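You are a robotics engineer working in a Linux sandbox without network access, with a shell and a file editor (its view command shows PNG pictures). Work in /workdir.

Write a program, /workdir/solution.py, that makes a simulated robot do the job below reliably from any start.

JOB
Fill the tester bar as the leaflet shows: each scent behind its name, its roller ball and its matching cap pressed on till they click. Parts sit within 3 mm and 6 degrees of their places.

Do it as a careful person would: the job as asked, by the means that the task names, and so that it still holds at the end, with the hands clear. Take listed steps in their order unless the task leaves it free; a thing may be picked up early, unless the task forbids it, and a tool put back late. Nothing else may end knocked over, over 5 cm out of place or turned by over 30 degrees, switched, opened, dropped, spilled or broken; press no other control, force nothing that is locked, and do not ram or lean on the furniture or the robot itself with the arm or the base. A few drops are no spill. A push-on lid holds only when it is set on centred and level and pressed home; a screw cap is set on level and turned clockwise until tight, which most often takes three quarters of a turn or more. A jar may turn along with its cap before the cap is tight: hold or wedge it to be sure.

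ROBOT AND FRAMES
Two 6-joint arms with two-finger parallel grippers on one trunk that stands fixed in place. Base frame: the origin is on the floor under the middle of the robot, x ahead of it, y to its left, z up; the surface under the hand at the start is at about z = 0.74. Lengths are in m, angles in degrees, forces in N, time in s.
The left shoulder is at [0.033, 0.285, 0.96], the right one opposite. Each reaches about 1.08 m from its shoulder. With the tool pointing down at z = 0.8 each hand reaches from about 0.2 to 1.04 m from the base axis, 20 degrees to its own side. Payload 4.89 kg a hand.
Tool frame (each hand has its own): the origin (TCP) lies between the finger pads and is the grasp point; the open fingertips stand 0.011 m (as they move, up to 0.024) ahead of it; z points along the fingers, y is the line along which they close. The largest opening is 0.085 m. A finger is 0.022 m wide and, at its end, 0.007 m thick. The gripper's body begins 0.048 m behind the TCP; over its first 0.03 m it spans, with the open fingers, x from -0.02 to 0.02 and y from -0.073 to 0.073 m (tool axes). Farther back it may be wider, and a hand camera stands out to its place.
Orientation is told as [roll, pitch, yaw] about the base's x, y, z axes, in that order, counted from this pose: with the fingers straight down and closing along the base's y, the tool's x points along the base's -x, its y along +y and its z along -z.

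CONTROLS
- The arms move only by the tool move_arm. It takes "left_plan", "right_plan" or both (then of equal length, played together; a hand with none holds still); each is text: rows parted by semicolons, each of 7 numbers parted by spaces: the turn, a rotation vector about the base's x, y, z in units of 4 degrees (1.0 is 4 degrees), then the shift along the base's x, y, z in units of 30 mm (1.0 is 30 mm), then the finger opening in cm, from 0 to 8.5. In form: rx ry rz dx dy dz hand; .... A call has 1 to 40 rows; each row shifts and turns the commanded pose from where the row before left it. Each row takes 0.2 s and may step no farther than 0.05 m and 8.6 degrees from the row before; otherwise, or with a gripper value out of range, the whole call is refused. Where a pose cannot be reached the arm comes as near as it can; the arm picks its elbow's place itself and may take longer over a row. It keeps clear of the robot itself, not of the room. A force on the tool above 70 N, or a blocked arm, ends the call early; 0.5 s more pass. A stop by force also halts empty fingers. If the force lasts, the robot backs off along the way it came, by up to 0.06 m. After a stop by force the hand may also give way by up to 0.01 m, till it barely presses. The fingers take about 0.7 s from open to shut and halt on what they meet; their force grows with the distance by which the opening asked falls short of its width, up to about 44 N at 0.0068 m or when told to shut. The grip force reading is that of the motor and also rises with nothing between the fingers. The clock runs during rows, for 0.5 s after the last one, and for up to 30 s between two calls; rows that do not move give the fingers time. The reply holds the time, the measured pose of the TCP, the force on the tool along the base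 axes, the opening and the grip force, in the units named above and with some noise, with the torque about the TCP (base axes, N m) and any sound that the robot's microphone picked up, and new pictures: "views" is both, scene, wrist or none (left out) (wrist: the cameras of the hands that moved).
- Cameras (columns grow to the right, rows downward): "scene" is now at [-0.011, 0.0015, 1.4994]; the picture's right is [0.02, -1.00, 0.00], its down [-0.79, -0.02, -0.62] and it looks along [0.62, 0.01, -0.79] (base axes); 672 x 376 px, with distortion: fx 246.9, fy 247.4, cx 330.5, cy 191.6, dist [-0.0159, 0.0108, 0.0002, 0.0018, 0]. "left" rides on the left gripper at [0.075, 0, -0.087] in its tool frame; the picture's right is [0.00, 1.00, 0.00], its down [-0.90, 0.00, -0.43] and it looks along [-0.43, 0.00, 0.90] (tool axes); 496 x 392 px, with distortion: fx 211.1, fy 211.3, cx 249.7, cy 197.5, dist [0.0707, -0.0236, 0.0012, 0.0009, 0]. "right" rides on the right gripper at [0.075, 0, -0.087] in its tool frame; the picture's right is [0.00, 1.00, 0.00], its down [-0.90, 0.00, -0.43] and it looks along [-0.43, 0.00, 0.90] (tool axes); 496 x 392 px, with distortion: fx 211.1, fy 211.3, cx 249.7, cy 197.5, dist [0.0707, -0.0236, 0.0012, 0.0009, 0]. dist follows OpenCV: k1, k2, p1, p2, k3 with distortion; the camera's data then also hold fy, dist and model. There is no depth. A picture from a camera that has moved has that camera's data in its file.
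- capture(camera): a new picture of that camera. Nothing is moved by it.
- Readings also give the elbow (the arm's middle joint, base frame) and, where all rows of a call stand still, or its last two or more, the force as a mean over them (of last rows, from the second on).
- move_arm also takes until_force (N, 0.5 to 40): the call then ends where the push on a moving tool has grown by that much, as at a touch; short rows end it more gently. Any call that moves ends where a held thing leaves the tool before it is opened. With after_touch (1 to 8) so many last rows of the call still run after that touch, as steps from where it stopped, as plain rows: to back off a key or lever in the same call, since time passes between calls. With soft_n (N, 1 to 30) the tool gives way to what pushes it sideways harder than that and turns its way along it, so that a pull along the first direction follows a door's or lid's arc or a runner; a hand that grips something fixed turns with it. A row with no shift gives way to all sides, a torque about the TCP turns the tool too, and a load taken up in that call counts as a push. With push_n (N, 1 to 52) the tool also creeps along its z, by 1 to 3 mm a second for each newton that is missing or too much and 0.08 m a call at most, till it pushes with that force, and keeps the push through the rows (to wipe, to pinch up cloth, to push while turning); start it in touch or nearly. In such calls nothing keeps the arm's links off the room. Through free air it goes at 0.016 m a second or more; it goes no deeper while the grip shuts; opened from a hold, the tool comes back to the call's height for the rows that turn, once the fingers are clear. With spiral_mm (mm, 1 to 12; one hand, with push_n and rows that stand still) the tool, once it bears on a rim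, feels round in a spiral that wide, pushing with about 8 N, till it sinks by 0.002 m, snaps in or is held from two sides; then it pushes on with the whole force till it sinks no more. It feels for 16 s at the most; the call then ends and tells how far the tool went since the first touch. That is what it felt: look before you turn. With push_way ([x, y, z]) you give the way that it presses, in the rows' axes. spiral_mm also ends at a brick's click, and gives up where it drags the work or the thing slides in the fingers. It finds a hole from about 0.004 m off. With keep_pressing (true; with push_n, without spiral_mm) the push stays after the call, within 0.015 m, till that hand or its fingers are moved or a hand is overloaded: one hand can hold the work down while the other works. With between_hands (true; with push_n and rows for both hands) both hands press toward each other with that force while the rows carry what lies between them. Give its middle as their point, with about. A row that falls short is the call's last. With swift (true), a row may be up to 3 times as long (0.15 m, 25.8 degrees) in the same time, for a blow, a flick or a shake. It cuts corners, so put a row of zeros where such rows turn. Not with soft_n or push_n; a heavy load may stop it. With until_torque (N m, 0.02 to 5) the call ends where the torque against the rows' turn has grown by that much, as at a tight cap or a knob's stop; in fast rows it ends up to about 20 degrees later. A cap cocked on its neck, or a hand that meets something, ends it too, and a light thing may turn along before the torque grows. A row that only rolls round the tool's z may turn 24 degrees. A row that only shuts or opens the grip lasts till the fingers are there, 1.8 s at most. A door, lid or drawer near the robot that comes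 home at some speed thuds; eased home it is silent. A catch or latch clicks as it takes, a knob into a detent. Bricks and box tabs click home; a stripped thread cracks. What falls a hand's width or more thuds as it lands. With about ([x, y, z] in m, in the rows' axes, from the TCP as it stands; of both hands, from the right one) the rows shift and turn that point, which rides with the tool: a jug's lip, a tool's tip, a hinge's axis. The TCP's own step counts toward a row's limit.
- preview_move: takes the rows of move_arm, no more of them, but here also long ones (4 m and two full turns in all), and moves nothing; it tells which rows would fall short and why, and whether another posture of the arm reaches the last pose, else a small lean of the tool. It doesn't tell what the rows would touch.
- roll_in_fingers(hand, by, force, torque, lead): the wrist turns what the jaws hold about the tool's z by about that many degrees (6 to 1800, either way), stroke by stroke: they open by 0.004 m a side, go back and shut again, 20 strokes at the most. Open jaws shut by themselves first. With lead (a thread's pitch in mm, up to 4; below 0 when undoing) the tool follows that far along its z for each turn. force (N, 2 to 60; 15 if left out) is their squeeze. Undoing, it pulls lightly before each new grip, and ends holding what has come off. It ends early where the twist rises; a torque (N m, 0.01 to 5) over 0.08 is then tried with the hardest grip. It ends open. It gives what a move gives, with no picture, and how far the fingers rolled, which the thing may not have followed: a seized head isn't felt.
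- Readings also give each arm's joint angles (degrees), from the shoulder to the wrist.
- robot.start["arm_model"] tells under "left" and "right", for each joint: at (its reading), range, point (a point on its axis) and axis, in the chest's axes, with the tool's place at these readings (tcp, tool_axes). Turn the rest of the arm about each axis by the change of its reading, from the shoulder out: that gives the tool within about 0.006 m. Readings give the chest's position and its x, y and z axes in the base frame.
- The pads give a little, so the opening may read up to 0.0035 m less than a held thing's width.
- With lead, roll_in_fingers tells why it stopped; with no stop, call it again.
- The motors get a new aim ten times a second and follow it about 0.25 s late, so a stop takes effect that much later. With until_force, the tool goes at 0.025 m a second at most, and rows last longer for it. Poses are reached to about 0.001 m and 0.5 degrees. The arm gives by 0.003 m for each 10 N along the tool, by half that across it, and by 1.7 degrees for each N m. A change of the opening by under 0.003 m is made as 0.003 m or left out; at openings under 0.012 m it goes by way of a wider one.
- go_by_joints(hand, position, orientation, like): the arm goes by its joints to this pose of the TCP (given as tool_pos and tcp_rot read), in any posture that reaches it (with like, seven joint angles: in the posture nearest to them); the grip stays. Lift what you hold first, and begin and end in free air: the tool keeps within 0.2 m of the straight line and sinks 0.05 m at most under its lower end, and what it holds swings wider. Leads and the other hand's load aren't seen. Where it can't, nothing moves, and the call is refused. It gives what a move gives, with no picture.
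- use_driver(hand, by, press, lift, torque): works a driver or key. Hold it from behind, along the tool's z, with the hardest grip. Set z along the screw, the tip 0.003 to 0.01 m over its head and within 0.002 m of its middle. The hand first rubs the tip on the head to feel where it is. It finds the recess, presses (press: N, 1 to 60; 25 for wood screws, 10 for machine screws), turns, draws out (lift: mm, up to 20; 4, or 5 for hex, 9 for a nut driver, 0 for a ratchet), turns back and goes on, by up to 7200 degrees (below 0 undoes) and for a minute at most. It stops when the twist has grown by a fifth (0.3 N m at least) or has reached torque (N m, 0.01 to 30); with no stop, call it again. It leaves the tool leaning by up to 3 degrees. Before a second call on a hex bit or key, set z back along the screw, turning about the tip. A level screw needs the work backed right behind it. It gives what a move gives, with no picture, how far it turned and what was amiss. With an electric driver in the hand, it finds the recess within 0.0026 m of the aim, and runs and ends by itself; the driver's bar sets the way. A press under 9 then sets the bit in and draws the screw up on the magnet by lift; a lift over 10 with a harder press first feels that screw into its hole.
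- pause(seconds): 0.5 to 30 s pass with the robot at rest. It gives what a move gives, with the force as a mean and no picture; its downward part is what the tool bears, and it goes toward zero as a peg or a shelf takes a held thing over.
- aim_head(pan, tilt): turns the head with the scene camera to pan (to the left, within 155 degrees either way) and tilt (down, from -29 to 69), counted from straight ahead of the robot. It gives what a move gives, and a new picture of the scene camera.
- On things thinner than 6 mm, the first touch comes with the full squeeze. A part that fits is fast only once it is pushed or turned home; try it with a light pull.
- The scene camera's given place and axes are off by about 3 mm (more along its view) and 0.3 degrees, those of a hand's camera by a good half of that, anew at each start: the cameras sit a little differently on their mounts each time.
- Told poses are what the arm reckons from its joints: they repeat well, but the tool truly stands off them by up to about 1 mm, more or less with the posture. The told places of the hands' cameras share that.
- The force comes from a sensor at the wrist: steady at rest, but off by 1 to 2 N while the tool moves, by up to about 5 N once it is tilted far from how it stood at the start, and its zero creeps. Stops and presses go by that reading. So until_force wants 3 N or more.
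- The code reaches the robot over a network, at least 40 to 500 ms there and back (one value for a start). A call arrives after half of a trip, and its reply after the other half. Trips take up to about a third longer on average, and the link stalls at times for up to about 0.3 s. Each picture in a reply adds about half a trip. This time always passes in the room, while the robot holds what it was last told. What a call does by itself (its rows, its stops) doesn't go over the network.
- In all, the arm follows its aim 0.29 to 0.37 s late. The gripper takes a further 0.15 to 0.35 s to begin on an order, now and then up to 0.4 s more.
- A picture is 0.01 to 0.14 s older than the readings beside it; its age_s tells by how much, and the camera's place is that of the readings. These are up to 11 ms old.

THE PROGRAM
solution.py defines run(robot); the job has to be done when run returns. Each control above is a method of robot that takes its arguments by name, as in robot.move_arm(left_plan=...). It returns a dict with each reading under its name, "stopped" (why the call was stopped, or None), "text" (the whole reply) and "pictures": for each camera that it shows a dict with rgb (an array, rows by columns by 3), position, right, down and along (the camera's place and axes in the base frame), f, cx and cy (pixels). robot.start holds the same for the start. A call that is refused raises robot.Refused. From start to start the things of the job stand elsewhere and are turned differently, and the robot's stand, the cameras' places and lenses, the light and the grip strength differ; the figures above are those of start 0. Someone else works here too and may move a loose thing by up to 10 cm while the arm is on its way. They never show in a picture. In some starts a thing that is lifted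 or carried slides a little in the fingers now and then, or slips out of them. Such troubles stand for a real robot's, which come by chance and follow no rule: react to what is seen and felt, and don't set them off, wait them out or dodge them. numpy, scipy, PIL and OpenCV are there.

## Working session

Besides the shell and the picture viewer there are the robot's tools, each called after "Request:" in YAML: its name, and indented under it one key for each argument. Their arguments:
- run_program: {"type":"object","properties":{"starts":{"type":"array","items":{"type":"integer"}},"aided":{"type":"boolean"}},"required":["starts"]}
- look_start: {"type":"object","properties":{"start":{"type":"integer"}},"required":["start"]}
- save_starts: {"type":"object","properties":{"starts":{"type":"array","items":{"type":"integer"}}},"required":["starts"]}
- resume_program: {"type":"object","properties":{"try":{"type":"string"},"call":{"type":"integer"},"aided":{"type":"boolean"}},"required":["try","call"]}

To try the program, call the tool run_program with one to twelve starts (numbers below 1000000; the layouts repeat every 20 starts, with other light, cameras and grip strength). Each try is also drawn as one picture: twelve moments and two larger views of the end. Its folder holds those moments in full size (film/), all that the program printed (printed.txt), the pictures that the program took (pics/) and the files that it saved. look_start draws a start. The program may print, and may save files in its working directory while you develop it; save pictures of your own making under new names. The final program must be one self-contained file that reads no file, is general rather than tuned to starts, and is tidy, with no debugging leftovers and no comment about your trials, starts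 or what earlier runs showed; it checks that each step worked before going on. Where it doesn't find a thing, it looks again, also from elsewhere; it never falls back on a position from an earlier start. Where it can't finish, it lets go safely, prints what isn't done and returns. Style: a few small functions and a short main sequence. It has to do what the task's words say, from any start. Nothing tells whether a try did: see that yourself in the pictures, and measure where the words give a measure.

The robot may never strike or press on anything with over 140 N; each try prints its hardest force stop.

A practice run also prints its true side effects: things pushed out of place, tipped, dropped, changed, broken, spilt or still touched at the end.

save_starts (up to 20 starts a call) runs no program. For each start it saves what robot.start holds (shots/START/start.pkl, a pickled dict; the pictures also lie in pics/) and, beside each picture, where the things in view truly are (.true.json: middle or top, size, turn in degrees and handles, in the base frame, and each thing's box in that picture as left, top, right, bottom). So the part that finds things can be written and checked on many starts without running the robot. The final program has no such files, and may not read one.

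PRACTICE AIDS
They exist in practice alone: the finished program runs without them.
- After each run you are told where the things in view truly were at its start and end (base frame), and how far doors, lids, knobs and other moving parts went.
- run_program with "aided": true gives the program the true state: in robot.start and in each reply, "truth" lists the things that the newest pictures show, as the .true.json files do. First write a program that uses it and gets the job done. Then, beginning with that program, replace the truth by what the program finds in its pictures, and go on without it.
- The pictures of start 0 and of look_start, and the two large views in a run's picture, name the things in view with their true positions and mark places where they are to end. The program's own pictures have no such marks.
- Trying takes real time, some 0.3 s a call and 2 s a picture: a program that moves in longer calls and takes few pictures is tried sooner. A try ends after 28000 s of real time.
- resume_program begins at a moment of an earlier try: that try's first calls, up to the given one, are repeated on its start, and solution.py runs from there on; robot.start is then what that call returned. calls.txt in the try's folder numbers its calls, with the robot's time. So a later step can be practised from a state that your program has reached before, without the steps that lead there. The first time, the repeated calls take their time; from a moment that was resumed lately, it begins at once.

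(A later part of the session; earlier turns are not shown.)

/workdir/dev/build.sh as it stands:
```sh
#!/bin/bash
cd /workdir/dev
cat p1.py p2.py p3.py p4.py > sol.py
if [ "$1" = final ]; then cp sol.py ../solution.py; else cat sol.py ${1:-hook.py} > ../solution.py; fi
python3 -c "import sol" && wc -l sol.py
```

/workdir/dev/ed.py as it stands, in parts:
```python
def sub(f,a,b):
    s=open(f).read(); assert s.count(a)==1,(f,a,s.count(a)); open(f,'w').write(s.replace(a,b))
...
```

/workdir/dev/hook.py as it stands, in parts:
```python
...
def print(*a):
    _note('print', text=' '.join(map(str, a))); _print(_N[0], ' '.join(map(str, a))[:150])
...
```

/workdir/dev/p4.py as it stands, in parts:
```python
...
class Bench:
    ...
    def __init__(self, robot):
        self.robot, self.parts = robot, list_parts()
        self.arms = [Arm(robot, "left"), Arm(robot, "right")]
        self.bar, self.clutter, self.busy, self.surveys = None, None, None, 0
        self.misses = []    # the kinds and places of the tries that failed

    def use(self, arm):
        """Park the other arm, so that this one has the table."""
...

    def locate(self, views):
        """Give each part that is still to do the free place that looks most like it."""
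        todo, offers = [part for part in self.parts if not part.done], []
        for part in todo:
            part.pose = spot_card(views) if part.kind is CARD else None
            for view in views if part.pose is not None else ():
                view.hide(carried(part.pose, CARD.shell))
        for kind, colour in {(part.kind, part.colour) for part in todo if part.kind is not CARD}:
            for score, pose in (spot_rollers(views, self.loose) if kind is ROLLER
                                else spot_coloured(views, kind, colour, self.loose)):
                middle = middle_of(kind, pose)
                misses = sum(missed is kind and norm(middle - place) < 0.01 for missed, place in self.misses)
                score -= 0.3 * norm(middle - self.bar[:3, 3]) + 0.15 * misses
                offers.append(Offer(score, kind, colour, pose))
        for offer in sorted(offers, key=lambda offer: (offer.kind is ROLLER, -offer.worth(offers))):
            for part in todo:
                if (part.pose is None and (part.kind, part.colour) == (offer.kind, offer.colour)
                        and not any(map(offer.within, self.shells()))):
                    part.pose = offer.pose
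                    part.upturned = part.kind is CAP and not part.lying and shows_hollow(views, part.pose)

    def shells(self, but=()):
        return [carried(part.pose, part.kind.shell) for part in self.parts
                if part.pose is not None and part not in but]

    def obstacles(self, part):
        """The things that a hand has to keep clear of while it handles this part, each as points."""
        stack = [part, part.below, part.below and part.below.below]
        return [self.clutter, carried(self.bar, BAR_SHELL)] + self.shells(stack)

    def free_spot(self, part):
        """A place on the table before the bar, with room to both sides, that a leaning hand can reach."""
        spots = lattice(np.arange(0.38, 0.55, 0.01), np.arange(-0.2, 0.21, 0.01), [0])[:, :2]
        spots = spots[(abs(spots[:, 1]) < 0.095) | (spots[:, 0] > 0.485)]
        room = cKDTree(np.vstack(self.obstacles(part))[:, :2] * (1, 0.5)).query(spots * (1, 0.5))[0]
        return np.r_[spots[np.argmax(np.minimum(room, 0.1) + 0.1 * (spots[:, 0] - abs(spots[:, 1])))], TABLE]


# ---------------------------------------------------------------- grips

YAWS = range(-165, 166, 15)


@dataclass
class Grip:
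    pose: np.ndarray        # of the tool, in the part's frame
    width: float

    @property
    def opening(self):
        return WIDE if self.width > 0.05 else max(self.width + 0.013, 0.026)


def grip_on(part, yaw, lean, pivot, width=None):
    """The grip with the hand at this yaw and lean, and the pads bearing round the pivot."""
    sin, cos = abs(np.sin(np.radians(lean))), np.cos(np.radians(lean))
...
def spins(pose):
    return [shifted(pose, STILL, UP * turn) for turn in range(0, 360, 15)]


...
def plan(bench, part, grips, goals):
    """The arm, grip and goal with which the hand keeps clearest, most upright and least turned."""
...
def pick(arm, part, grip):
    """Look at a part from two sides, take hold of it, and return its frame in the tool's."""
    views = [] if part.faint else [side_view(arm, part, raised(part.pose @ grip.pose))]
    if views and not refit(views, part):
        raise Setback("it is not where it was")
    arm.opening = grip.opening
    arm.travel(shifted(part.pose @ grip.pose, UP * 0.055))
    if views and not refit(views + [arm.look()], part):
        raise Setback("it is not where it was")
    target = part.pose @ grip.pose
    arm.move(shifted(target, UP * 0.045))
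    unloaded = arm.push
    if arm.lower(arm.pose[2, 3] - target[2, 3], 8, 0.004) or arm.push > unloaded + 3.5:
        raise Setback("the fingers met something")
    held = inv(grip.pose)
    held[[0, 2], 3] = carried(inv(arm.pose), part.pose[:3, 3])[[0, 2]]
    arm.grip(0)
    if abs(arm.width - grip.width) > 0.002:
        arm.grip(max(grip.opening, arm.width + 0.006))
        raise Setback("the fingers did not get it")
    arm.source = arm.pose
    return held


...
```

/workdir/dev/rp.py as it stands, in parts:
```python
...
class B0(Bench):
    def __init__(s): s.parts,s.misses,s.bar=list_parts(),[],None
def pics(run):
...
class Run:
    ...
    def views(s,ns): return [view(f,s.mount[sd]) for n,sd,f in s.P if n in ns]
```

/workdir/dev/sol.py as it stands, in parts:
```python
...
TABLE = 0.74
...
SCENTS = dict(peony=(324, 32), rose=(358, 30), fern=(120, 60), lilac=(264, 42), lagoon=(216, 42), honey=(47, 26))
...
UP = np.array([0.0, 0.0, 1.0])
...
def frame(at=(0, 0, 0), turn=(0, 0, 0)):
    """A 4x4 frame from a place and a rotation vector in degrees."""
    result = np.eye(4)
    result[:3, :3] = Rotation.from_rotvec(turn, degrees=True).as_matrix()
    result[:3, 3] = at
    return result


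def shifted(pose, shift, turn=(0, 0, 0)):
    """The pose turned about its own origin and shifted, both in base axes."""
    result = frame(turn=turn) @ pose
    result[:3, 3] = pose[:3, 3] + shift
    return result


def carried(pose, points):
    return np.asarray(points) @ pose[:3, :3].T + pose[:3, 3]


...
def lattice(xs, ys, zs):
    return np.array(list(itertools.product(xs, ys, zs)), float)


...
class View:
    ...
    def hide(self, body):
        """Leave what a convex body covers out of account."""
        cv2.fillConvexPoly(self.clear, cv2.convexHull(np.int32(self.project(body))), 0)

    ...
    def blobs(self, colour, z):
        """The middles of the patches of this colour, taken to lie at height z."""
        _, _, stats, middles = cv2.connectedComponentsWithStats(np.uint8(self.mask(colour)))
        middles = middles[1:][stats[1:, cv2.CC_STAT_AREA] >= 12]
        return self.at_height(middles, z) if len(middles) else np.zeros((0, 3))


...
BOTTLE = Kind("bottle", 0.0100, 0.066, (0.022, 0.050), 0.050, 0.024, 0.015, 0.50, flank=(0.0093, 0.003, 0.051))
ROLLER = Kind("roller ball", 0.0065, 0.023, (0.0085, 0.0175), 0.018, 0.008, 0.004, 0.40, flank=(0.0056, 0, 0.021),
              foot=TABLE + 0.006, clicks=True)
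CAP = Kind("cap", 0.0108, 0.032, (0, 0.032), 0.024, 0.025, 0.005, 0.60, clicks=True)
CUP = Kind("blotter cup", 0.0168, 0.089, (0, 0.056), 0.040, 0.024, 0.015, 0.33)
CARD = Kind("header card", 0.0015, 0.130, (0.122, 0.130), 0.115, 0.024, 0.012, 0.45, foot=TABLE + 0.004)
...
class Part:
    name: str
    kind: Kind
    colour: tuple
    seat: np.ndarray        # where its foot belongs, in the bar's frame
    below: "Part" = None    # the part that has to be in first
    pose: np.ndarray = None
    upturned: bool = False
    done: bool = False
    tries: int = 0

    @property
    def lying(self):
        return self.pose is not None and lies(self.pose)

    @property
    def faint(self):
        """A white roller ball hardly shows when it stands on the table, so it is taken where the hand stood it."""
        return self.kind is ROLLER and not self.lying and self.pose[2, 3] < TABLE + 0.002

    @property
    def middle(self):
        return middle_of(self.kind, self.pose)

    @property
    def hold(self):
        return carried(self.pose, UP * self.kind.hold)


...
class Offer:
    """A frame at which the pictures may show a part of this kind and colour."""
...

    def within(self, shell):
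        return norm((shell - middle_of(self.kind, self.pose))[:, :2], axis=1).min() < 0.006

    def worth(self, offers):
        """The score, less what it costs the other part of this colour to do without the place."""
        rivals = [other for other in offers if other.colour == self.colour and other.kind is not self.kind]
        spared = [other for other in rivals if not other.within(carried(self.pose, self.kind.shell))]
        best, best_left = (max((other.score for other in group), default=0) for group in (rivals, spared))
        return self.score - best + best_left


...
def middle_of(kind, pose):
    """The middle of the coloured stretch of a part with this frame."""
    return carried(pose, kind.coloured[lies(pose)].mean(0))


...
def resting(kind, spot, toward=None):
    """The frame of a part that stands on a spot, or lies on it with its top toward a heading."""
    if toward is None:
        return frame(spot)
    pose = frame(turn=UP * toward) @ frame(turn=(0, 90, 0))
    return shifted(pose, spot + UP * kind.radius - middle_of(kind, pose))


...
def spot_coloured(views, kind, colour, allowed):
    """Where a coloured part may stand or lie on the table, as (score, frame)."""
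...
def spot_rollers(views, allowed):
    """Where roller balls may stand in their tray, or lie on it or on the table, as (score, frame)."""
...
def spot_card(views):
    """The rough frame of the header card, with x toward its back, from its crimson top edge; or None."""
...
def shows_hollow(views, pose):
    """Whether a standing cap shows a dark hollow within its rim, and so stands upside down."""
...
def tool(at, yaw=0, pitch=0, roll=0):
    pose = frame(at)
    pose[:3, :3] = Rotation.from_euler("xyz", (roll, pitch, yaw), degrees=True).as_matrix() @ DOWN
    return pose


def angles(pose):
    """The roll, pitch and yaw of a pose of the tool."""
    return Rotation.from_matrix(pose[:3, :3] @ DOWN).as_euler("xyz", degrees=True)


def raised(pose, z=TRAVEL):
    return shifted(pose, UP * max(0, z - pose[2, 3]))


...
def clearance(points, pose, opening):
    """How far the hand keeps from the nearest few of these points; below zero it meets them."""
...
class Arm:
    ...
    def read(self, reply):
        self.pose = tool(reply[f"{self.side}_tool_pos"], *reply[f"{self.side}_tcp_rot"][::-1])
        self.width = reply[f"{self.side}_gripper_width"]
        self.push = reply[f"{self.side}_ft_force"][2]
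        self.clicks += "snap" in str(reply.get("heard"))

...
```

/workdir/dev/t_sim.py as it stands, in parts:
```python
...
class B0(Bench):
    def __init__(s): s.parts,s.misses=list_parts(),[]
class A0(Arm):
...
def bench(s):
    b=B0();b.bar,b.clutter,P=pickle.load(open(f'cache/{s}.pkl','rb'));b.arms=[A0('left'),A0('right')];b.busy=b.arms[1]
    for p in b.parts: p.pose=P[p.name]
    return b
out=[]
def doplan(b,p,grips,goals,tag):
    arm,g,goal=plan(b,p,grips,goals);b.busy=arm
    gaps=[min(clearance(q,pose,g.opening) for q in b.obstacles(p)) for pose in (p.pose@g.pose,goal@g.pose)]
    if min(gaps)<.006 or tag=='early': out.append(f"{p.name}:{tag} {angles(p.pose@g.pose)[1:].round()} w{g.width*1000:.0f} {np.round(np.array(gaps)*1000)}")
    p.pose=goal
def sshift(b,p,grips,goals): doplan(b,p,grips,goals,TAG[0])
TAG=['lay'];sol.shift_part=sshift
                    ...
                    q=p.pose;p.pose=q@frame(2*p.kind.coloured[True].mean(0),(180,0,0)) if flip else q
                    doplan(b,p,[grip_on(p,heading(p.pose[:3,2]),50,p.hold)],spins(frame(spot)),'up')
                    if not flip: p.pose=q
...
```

View /workdir/start0/pics/000_scene.png

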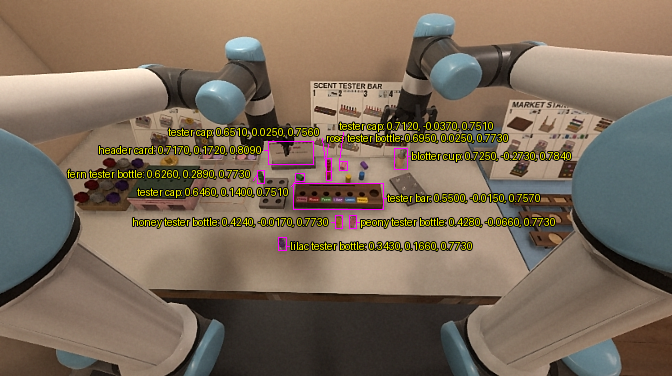

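```bash
cd /workdir/dev; cat p1.py p2.py p3.py p4.py > sol.py; python3 - <<'E'
from ed import *
s=open('t_sim.py').read()
s=s.replace("spins(frame(spot)),'up')","[shifted(p.pose,spot-p.pose[:3,3],90*np.cross(p.pose[:3,2],UP))],'up');flip and out.append(f'spot{spot[:2].round(2)}')")
s=s.replace("def sshift(b,p,grips,goals)","def sshift(b,p,grips,goals,z=0)").replace("min(gaps)<.006 or tag=='early'","min(gaps)<(.025 if tag=='up' else .002)")
open('t_sim.py','w').write(s)
E
timeout 560 python3 t_sim.py 80 41 42 83 44 45 86 87 88 49 70 91 92 53 74 95 96 57 98 99
```

```text
0 80 49s spot[0.39 0.  ] | spot[0.39 0.  ] | spot[0.39 0.  ]
1 41 51s peony cap:up [50. 90.] w22 [45.  5.] | peony cap:up [ 50. -90.] w22 [13. 53.] | spot[0.38 0.08]
2 42 44s spot[0.43 0.  ]
3 83 60s spot[0.44 0.  ] | spot[0.44 0.  ]
4 44 51s spot[0.43 0.  ] | spot[0.43 0.  ]
5 45 54s spot[0.44 0.  ] | spot[0.44 0.  ] | spot[0.44 0.  ]
6 86 51s rose cap:up [50. 90.] w22 [46. -1.] | rose cap:up [ 50. -90.] w22 [ 5. 48.] | spot[0.45 0.09] | fern cap:up [50. 90.] w22 [46. -1.] | fern cap:up [ 50. -90.] w22 [ 5. 48.] | spot[0.45 0.09]
7 87 51s spot[0.44 0.  ] | spot[0.44 0.  ]
8 88 54s spot[0.45 0.  ]
9 49 48s fern cap:lay [-30.  76.] w22 [-1. 54.] | spot[0.45 0.  ]
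10 70 33s spot[0.44 0.  ] | spot[0.44 0.  ]
```

```bash
cd /workdir/dev; python3 - <<'E'
from ed import *
s=open('p4.py').read()
a=s.index('    def free_spot(self, part):');b=s.index('\n\n# ---',a)
s=s[:a]+'''    def free_spot(self, part):
        """A place on the table before the bar, with room for a hand that leans to either side."""
        points = np.vstack(self.obstacles(part))

        def worth(spot):
            poses = [tool(spot + UP * 0.02, yaw, lean) for yaw in (90, -90) for lean in (50, -40)]
            if not any(all(map(arm.reaches, poses + [raised(pose) for pose in poses])) for arm in self.arms):
                return -np.inf
            room = norm((points - spot)[:, :2] * (1, 0.5), axis=1).min()
            gap = min(clearance(points, pose, 0.04) for pose in poses)
            return min(room, 0.1) + min(gap, 0.025) + 0.1 * (spot[0] - abs(spot[1]))

        return max(lattice(np.arange(0.38, 0.55, 0.02), np.arange(-0.2, 0.21, 0.02), [TABLE]), key=worth)
'''+s[b:]
open('p4.py','w').write(s)
E
cat p1.py p2.py p3.py p4.py > sol.py; pgrep -f t_sc.py; wc -l /tmp/sc?.txt; cat /tmp/bash_jobs.1000/108b885b3ef6/stdout
cat > t_spot.py <<'E'
import sys;a=sys.argv[1:];sys.argv=sys.argv[:1]
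from t_sim import *
for s in map(int,a):
    b=bench(s)
    for p in b.parts:
        if p.kind in(BOTTLE,ROLLER): p.pose=b.bar@frame(p.seat)
    p=[p for p in b.parts if p.kind is CAP][0];t=time.time();spot=b.free_spot(p);t=time.time()-t;o=[]
    for kind in (CAP,BOTTLE,ROLLER,CUP):
      p.kind=kind
      for h in(90,-90):
        p.pose=resting(kind,spot,h);g=grip_on(p,h,50,carried(p.pose,UP*.0155) if kind is ROLLER else p.hold);up=shifted(p.pose,spot-p.pose[:3,3],90*np.cross(p.pose[:3,2],UP))
        try:
            arm,g,goal=plan(b,p,[g],[up]);o.append(f"{arm.side[0]}{min(clearance(q,pose,g.opening) for q in b.obstacles(p) for pose in(p.pose@g.pose,goal@g.pose))*1000:.0f}")
        except Setback: o.append('!!')
    print(s%20,spot[:2],'%.1fs'%t,*o,angles(goal@g.pose).round(),flush=True)
E
timeout 500 python3 t_spot.py 80 41 42 83 44 45 86 87 88 49 70 91 92 53 74 95 96 57 98 99
```

```text
   108 /tmp/sc1.txt
   126 /tmp/sc2.txt
   234 total
TRUE ('bottle', '-') 4 [0. 0. 0. 0. 0.] [(0, '013:76', 15, 'lilac bottle'), (0, '013:78', 0, 'lagoon bottle'), (0, '014:79', 2, 'honey bottle'), (0, '014:98', 0, 'lagoon bottle')]
TRUE ('bottle', 'L') 58 [0.95 0.95 0.97 1.05 1.08] [(0.95, '014:79', 7, 'honey bottle'), (0.95, '014:79', 10, 'honey bottle'), (0.97, '014:79', 8, 'honey bottle'), (0.97, '014:79', 9, 'honey bottle'), (0.98, '014:79', 5, 'honey bottle'), (0.98, '015:88', 3, 'peony bottle')]
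TRUE ('bottle', 'S') 254 [0.74 0.87 1.01 1.09 1.21] [(0.74, '013:76', 7, 'lilac bottle'), (0.83, '013:76', 4, 'lilac bottle'), (0.86, '013:76', 12, 'lilac bottle'), (0.88, '013:76', 10, 'lilac bottle'), (0.91, '013:76', 0, 'lilac bottle'), (0.92, '013:76', 2, 'lilac bottle')]
TRUE ('cap', '-') 352 [0. 0. 0. 0. 0.] [(0, '011:48', 0, 'honey cap'), (0, '011:48', 0, 'lagoon cap'), (0, '011:48', 1, 'honey cap'), (0, '011:48', 1, 'lagoon cap'), (0, '011:48', 2, 'honey cap'), (0, '011:48', 2, 'lagoon cap')]
TRUE ('cap', 'L') 328 [0.75 0.76 1.15 1.22 1.25] [(0.75, '014:98', 19, 'lilac cap'), (0.76, '014:98', 22, 'lilac cap'), (0.76, '015:80', 4, 'peony cap'), (0.76, '015:99', 12, 'lilac cap'), (0.77, '015:88', 7, 'peony cap'), (0.79, '015:80', 5, 'peony cap')]
TRUE ('cap', 'S') 517 [1.05 1.07 1.09 1.16 1.23] [(1.05, '012:67', 0, 'fern cap'), (1.05, '013:71', 2, 'peony cap'), (1.06, '013:71', 10, 'peony cap'), (1.06, '013:71', 15, 'peony cap'), (1.06, '015:95', 2, 'peony cap'), (1.07, '013:71', 3, 'peony cap')]
TRUE ('cup', '-') 6 [0. 0. 0. 0. 0.] [(0, '013:70', 5, 'blotter cup'), (0, '013:70', 10, 'blotter cup'), (0, '014:98', 20, 'blotter cup'), (0, '014:98', 21, 'blotter cup'), (0, '015:83', 4, 'blotter cup'), (0, '015:83', 5, 'blotter cup')]
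TRUE ('cup', 'L') 7 [1.04 1.04 1.06 1.12 1.16] [(1.04, '014:87', 9, 'blotter cup'), (1.11, '013:76', 15, 'blotter cup'), (1.12, '013:78', 21, 'blotter cup'), (1.16, '011:54', 4, 'blotter cup'), (1.18, '011:54', 2, 'blotter cup'), (1.19, '011:54', 1, 'blotter cup')]
TRUE ('cup', 'S') 220 [0.68 0.77 0.83 0.94 1.05] [(0.68, '013:70', 13, 'blotter cup'), (0.75, '013:70', 2, 'blotter cup'), (0.77, '013:70', 0, 'blotter cup'), (0.77, '013:70', 4, 'blotter cup'), (0.77, '013:70', 9, 'blotter cup'), (0.8, '011:50', 0, 'blotter cup')]
DECOY ('bottle', 'L') 79 [0.91 0.9  0.89 0.7  0.66] [(0.91, '013:76', 0, 'honey bottle', [0.7, 0.08]), (0.9, '014:96', 1, 'honey bottle', [0.7, 0.08]), (0.9, '014:96', 0, 'honey bottle', [0.7, 0.08]), (0.89, '013:76', 1, 'honey bottle', [0.7, 0.08]), (0.89, '011:54', 0, 'honey bottle', [0.66, 0.06])]
DECOY ('bottle', 'S') 575 [1.02 1.   0.97 0.87 0.78] [(1.02, '015:88', 0, 'honey bottle', [0.75, 0.06]), (1.01, '015:88', 1, 'honey bottle', [0.75, 0.05]), (1.01, '014:98', 2, 'honey bottle', [0.71, -0.03]), (1.0, '015:95', 2, 'honey bottle', [0.76, -0.0]), (1.0, '015:92', 1, 'honey bottle', [0.7, 0.09])]
DECOY ('cap', 'L') 1399 [1.42 1.39 1.1  0.91 0.86] [(1.42, '013:74', 4, 'honey cap', [0.66, 0.06]), (1.42, '011:54', 0, 'honey cap', [0.66, 0.06]), (1.41, '013:74', 7, 'honey cap', [0.66, 0.06]), (1.41, '013:74', 6, 'honey cap', [0.66, 0.06]), (1.41, '013:74', 3, 'honey cap', [0.66, 0.06])]
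DECOY ('cap', 'S') 1173 [1.43 1.41 1.38 1.2  0.78] [(1.43, '011:57', 0, 'honey cap', [0.74, 0.04]), (1.43, '011:57', 0, 'honey cap', [0.74, 0.04]), (1.42, '015:83', 2, 'honey cap', [0.74, -0.04]), (1.42, '012:63', 0, 'honey cap', [0.74, -0.04]), (1.42, '012:62', 0, 'honey cap', [0.72, -0.1])]
DECOY ('cup', 'L') 57 [0.81 0.8  0.74 0.69 0.67] [(0.81, '015:83', 5, 'blotter cup', [0.56, -0.4]), (0.79, '015:83', 4, 'blotter cup', [0.56, -0.4]), (0.76, '014:98', 4, 'blotter cup', [0.65, -0.23]), (0.74, '014:98', 22, 'blotter cup', [0.65, -0.23]), (0.73, '014:98', 20, 'blotter cup', [0.49, -0.34])]
DECOY ('cup', 'S') 334 [1.07 0.9  0.57 0.48 0.45] [(1.07, '015:83', 4, 'blotter cup', [0.56, -0.4]), (1.06, '014:98', 20, 'blotter cup', [0.49, -0.34]), (1.03, '015:83', 5, 'blotter cup', [0.56, -0.4]), (1.02, '014:98', 21, 'blotter cup', [0.49, -0.34]), (0.67, '014:98', 20, 'blotter cup', [1.06, -0.62])]
0 [ 0.38 -0.  ] 4.0s r58 r57 r58 r57 r58 r58 r56 r57 [ -0. -40. -90.]
1 [0.38 0.1 ] 3.0s r20 r26 r37 r15 r13 r26 r31 r28 [ -0. -40. -90.]
2 [ 0.42 -0.  ] 3.3s r58 r53 r65 r52 r55 r53 r59 r52 [ -0. -40. -90.]
3 [ 0.44 -0.  ] 3.8s r44 r44 r44 r44 r44 r44 r44 r44 [ -0. -40. -90.]
4 [ 0.44 -0.  ] 3.1s r37 r42 r36 r43 r37 r40 r37 r41 [ -0. -40. -90.]
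5 [ 0.44 -0.  ] 2.3s r48 r48 r47 r48 r47 r48 r47 r48 [ -0. -40. -90.]
6 [0.44 0.14] 3.2s l34 r37 l41 r27 l27 r38 l38 r39 [ -0. -40. -90.]
7 [ 0.44 -0.  ] 2.9s r47 r47 r47 r47 r47 r47 r47 r47 [ -0. -40. -90.]
8 [ 0.44 -0.  ] 2.5s r51 r53 r51 r52 r51 r52 r50 r51 [ -0. -40. -90.]
9 [ 0.44 -0.  ] 3.2s r55 r58 r54 r58 r54 r56 r55 r57 [ -0. -40. -90.]
10 [ 0.44 -0.  ] 3.7s r29 r32 r34 r29 r28 r32 r32 r33 [ -0. -40. -90.]
11 [ 0.44 -0.  ] 3.4s r48 r46 r47 r49 r48 r45 r46 r48 [ -0. -40. -90.]
12 [ 0.42 -0.  ] 2.9s r59 r54 r63 r53 r56 r54 r60 r53 [ -0. -40. -90.]
13 [ 0.44 -0.  ] 3.4s r51 r56 r50 r56 r51 r53 r49 r55 [ -0. -40. -90.]
14 [ 0.4 -0. ] 3.7s r49 r50 r49 r50 r49 r50 r49 r49 [ -0. -40. -90.]
15 [ 0.42 -0.  ] 4.1s r32 r32 r34 r32 r32 r32 r33 r32 [ -0. -40. -90.]
16 [ 0.42 -0.  ] 3.0s r55 r57 r55 r57 r55 r57 r55 r56 [ -0. -40. -90.]
17 [ 0.44 -0.  ] 3.6s r35 r34 r47 r35 r34 r34 r39 r34 [ -0. -40. -90.]
18 [ 0.42 -0.  ] 2.3s r54 r56 r59 r58 r55 r56 r51 r56 [ -0. -40. -90.]
19 [ 0.46 -0.  ] 3.0s r43 r47 r42 r48 r43 r45 r43 r46 [ -0. -40. -90.]
```

```bash
cd /workdir/dev; python3 - <<'E'
from ed import *
sub('p2.py','''    upturned: bool = False
    done: bool = False
''','''    upturned: bool = False
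    handled: bool = False
    done: bool = False
''')
sub('p2.py','''    def within(self, shell):
        return norm((shell - middle_of(self.kind, self.pose))[:, :2], axis=1).min() < 0.006
''','''    @property
    def shell(self):
        return carried(self.pose, self.kind.shell)

    def within(self, shell, margin=0.006):
        return norm((shell - middle_of(self.kind, self.pose))[:, :2], axis=1).min() < margin
''')
sub('p2.py','other.within(carried(self.pose, self.kind.shell))','other.within(self.shell)')
sub('p4.py','''        self.misses = []    # the kinds and places of the tries that failed
''','''        self.misses = []        # the kinds and places of the tries that failed
        self.strangers = None   # the look-alikes that were there from the beginning
''')
s=open('p4.py').read()
a=s.index('    def locate(self, views):');b=s.index('    def shells(')
s=s[:a]+'''    def offers(self, views, parts):
        """The places that look like these parts; those near the bar and not yet tried in vain score higher."""
        for kind, colour in {(part.kind, part.colour) for part in parts if part.kind is not CARD}:
            for score, pose in (spot_rollers(views, self.loose) if kind is ROLLER
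                                else spot_coloured(views, kind, colour, self.loose)):
                middle = middle_of(kind, pose)
                misses = sum(missed is kind and norm(middle - place) < 0.01 for missed, place in self.misses)
                yield Offer(score - 0.3 * norm(middle - self.bar[:3, 3]) - 0.15 * misses, kind, colour, pose)

    def suits(self, offer, part):
        """Whether an offer may be this part: one that has been in the hand is none of the look-alikes."""
        if (part.kind, part.colour) != (offer.kind, offer.colour):
            return False
        strangers = [other.shell for other in self.strangers if other.colour == part.colour] if part.handled else []
        return not any(map(offer.within, self.shells() + strangers))

    def locate(self, views):
        """Give each part that is still to do the free place that looks most like it."""
        todo = [part for part in self.parts if not part.done]
        for part in todo:
            part.pose = spot_card(views) if part.kind is CARD else None
            for view in views if part.pose is not None else ():
                view.hide(carried(part.pose, CARD.shell))
        offers = list(self.offers(views, todo))
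        for offer in sorted(offers, key=lambda offer: (offer.kind is ROLLER, -offer.worth(offers))):
            for part in todo:
                if part.pose is None and self.suits(offer, part):
                    part.pose = offer.pose
                    part.upturned = part.kind is CAP and not part.lying and shows_hollow(views, part.pose)
        if self.strangers is None:
            self.strangers = [offer for offer in offers if not any(offer.within(own, 0.04) for own in self.shells())]

'''+s[b:]
open('p4.py','w').write(s)
sub('p4.py','''    arm.source = arm.pose
    return held''','''    arm.source, part.handled = arm.pose, True
    return held''')
E
cat p1.py p2.py p3.py p4.py > sol.py; awk 'length>120' sol.py; sed -i 's/s.parts,s.misses,s.bar=list_parts(),\[\],None/s.parts,s.misses,s.bar,s.strangers=list_parts(),[],None,None/' rp.py; sed -i 's/s.parts,s.misses=list_parts(),\[\]/s.parts,s.misses,s.strangers=list_parts(),[],None/' t_loc.py t_sim.py
cat > t_str.py <<'E'
from rp import *
r=Run('017_start100');b=B0();b.bar=r.bar
b.locate(r.views(r.surveys[0]))
print([(p.name,p.middle[:2].round(3).tolist()) for p in b.parts if p.pose is None or p.kind is CAP])
print([(o.kind.name[:3],o.colour and o.colour[0],middle_of(o.kind,o.pose)[:2].round(2).tolist()) for o in b.strangers])
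for p in b.parts:
    p.handled=p.kind not in(CUP,CARD)
    if p.handled and p.name!='lilac cap': p.done=True;p.pose=b.bar@frame(p.seat)
for k in range(4,10):
    b.locate(r.views(r.surveys[k]));print(k,[(p.name,None if p.pose is None else p.middle[:2].round(3).tolist()) for p in b.parts if not p.done],flush=True)
E
python3 t_str.py
```

```text
[('peony cap', [0.711, -0.038]), ('rose cap', [0.651, 0.024]), ('fern cap', [0.645, 0.14]), ('lilac cap', [0.714, -0.126]), ('lagoon cap', [0.65, -0.11]), ('honey cap', [0.635, -0.056])]
[('cap', 324, [0.75, 0.4]), ('cap', 324, [0.76, 0.4]), ('bot', 324, [0.74, 0.38]), ('bot', 324, [0.74, 0.53]), ('cap', 358, [0.64, 0.53]), ('bot', 358, [0.56, 0.52]), ('bot', 358, [0.62, 0.52]), ('bot', 264, [0.74, 0.34]), ('bot', 264, [0.74, 0.49]), ('bot', 264, [0.76, 0.35]), ('cap', 264, [0.75, 0.5]), ('cap', 264, [0.75, 0.36]), ('cap', 264, [0.76, 0.35]), ('cap', 264, [0.75, 0.51]), ('cap', 264, [0.76, 0.36])]
4 [('lilac cap', [0.492, -0.187]), ('blotter cup', [0.725, -0.274]), ('header card', [0.712, 0.17])]
5 [('lilac cap', None), ('blotter cup', [0.725, -0.273]), ('header card', [0.712, 0.17])]
6 [('lilac cap', None), ('blotter cup', [0.725, -0.273]), ('header card', [0.712, 0.168])]
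7 [('lilac cap', None), ('blotter cup', [0.724, -0.274]), ('header card', [0.712, 0.17])]
8 [('lilac cap', None), ('blotter cup', [0.725, -0.274]), ('header card', [0.712, 0.17])]
9 [('lilac cap', None), ('blotter cup', [0.725, -0.273]), ('header card', [0.712, 0.168])]
```

```bash
cd /workdir/dev; cat > t_pur.py <<'E'
from rp import *
r=Run('017_start100')
ns=r.surveys[5]+r.surveys[7]+r.surveys[9]
for n,sd,f in r.P:
    if n in ns:
        v=view(f,r.mount[sd]);B=v.blobs(SCENTS['lilac'],TABLE+.01)
        B=[b[:2].round(2).tolist() for b in B if b[0]<.48 or (b[0]<.7 and abs(b[1])>.2)]
        if B: print(n,v.pose[:2,3].round(2),B[:6])
E
python3 t_pur.py | head -40; python3 - <<'E'
from PIL import Image
W=Image.new('RGB',(3*496,2*392))
import glob
for k,n in enumerate([1014,1047,1049,1079,1077,1045]):
    f=glob.glob(f'/workdir/runs/017_start100/pics/{n}_*.png')
    if f: W.paste(Image.open(f[0]).convert('RGB').rotate(180),((k%3)*496,(k//3)*392))
W.save('/tmp/a.png')
E
```

```text
1016 [0.3  0.34] [[0.66, 0.84]]
```

View /tmp/a.png

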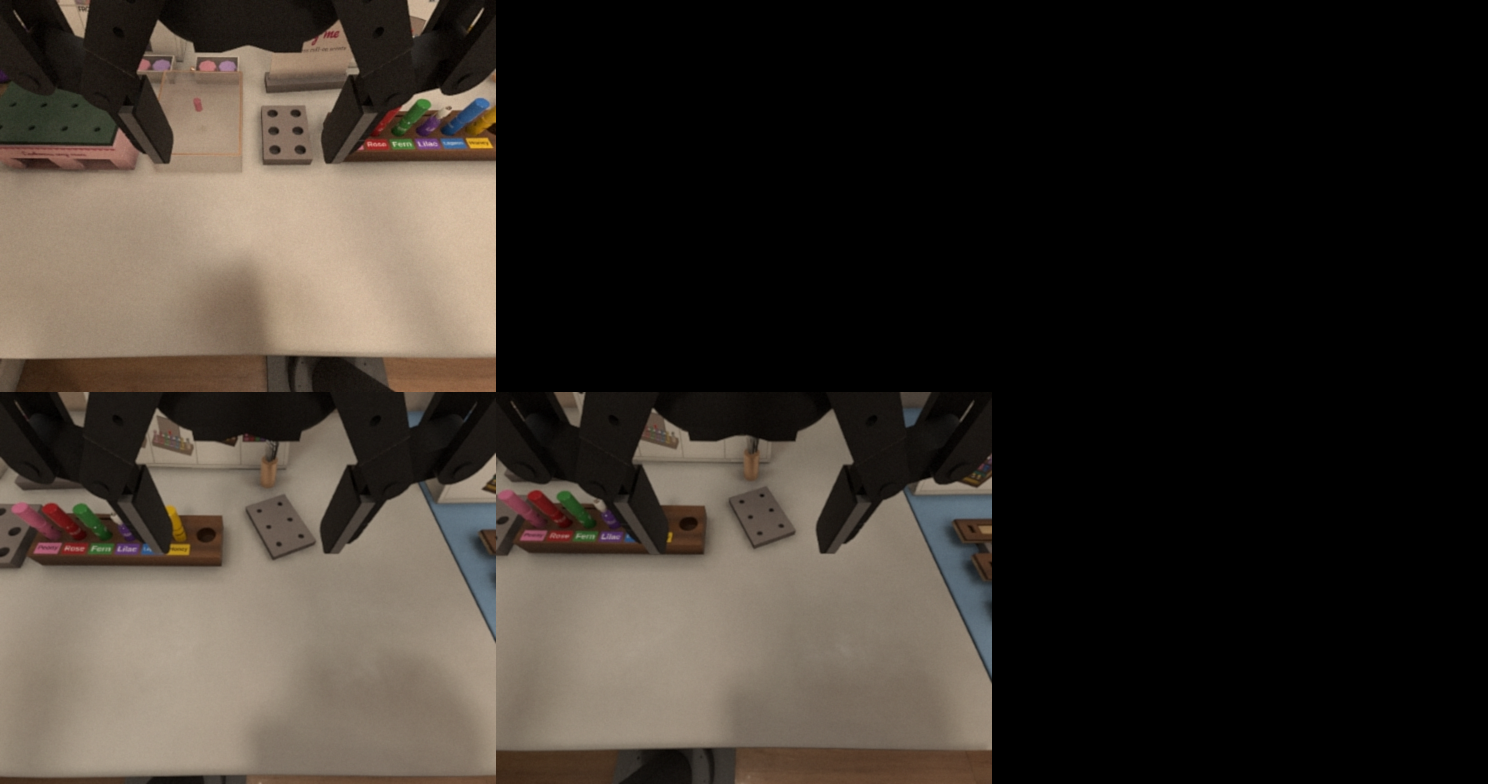

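```bash
cd /workdir/dev; ./build.sh final; python3 -m pyflakes ../solution.py 2>&1 | head
```

```text
1146 sol.py
python3.13: No module named pyflakes
```

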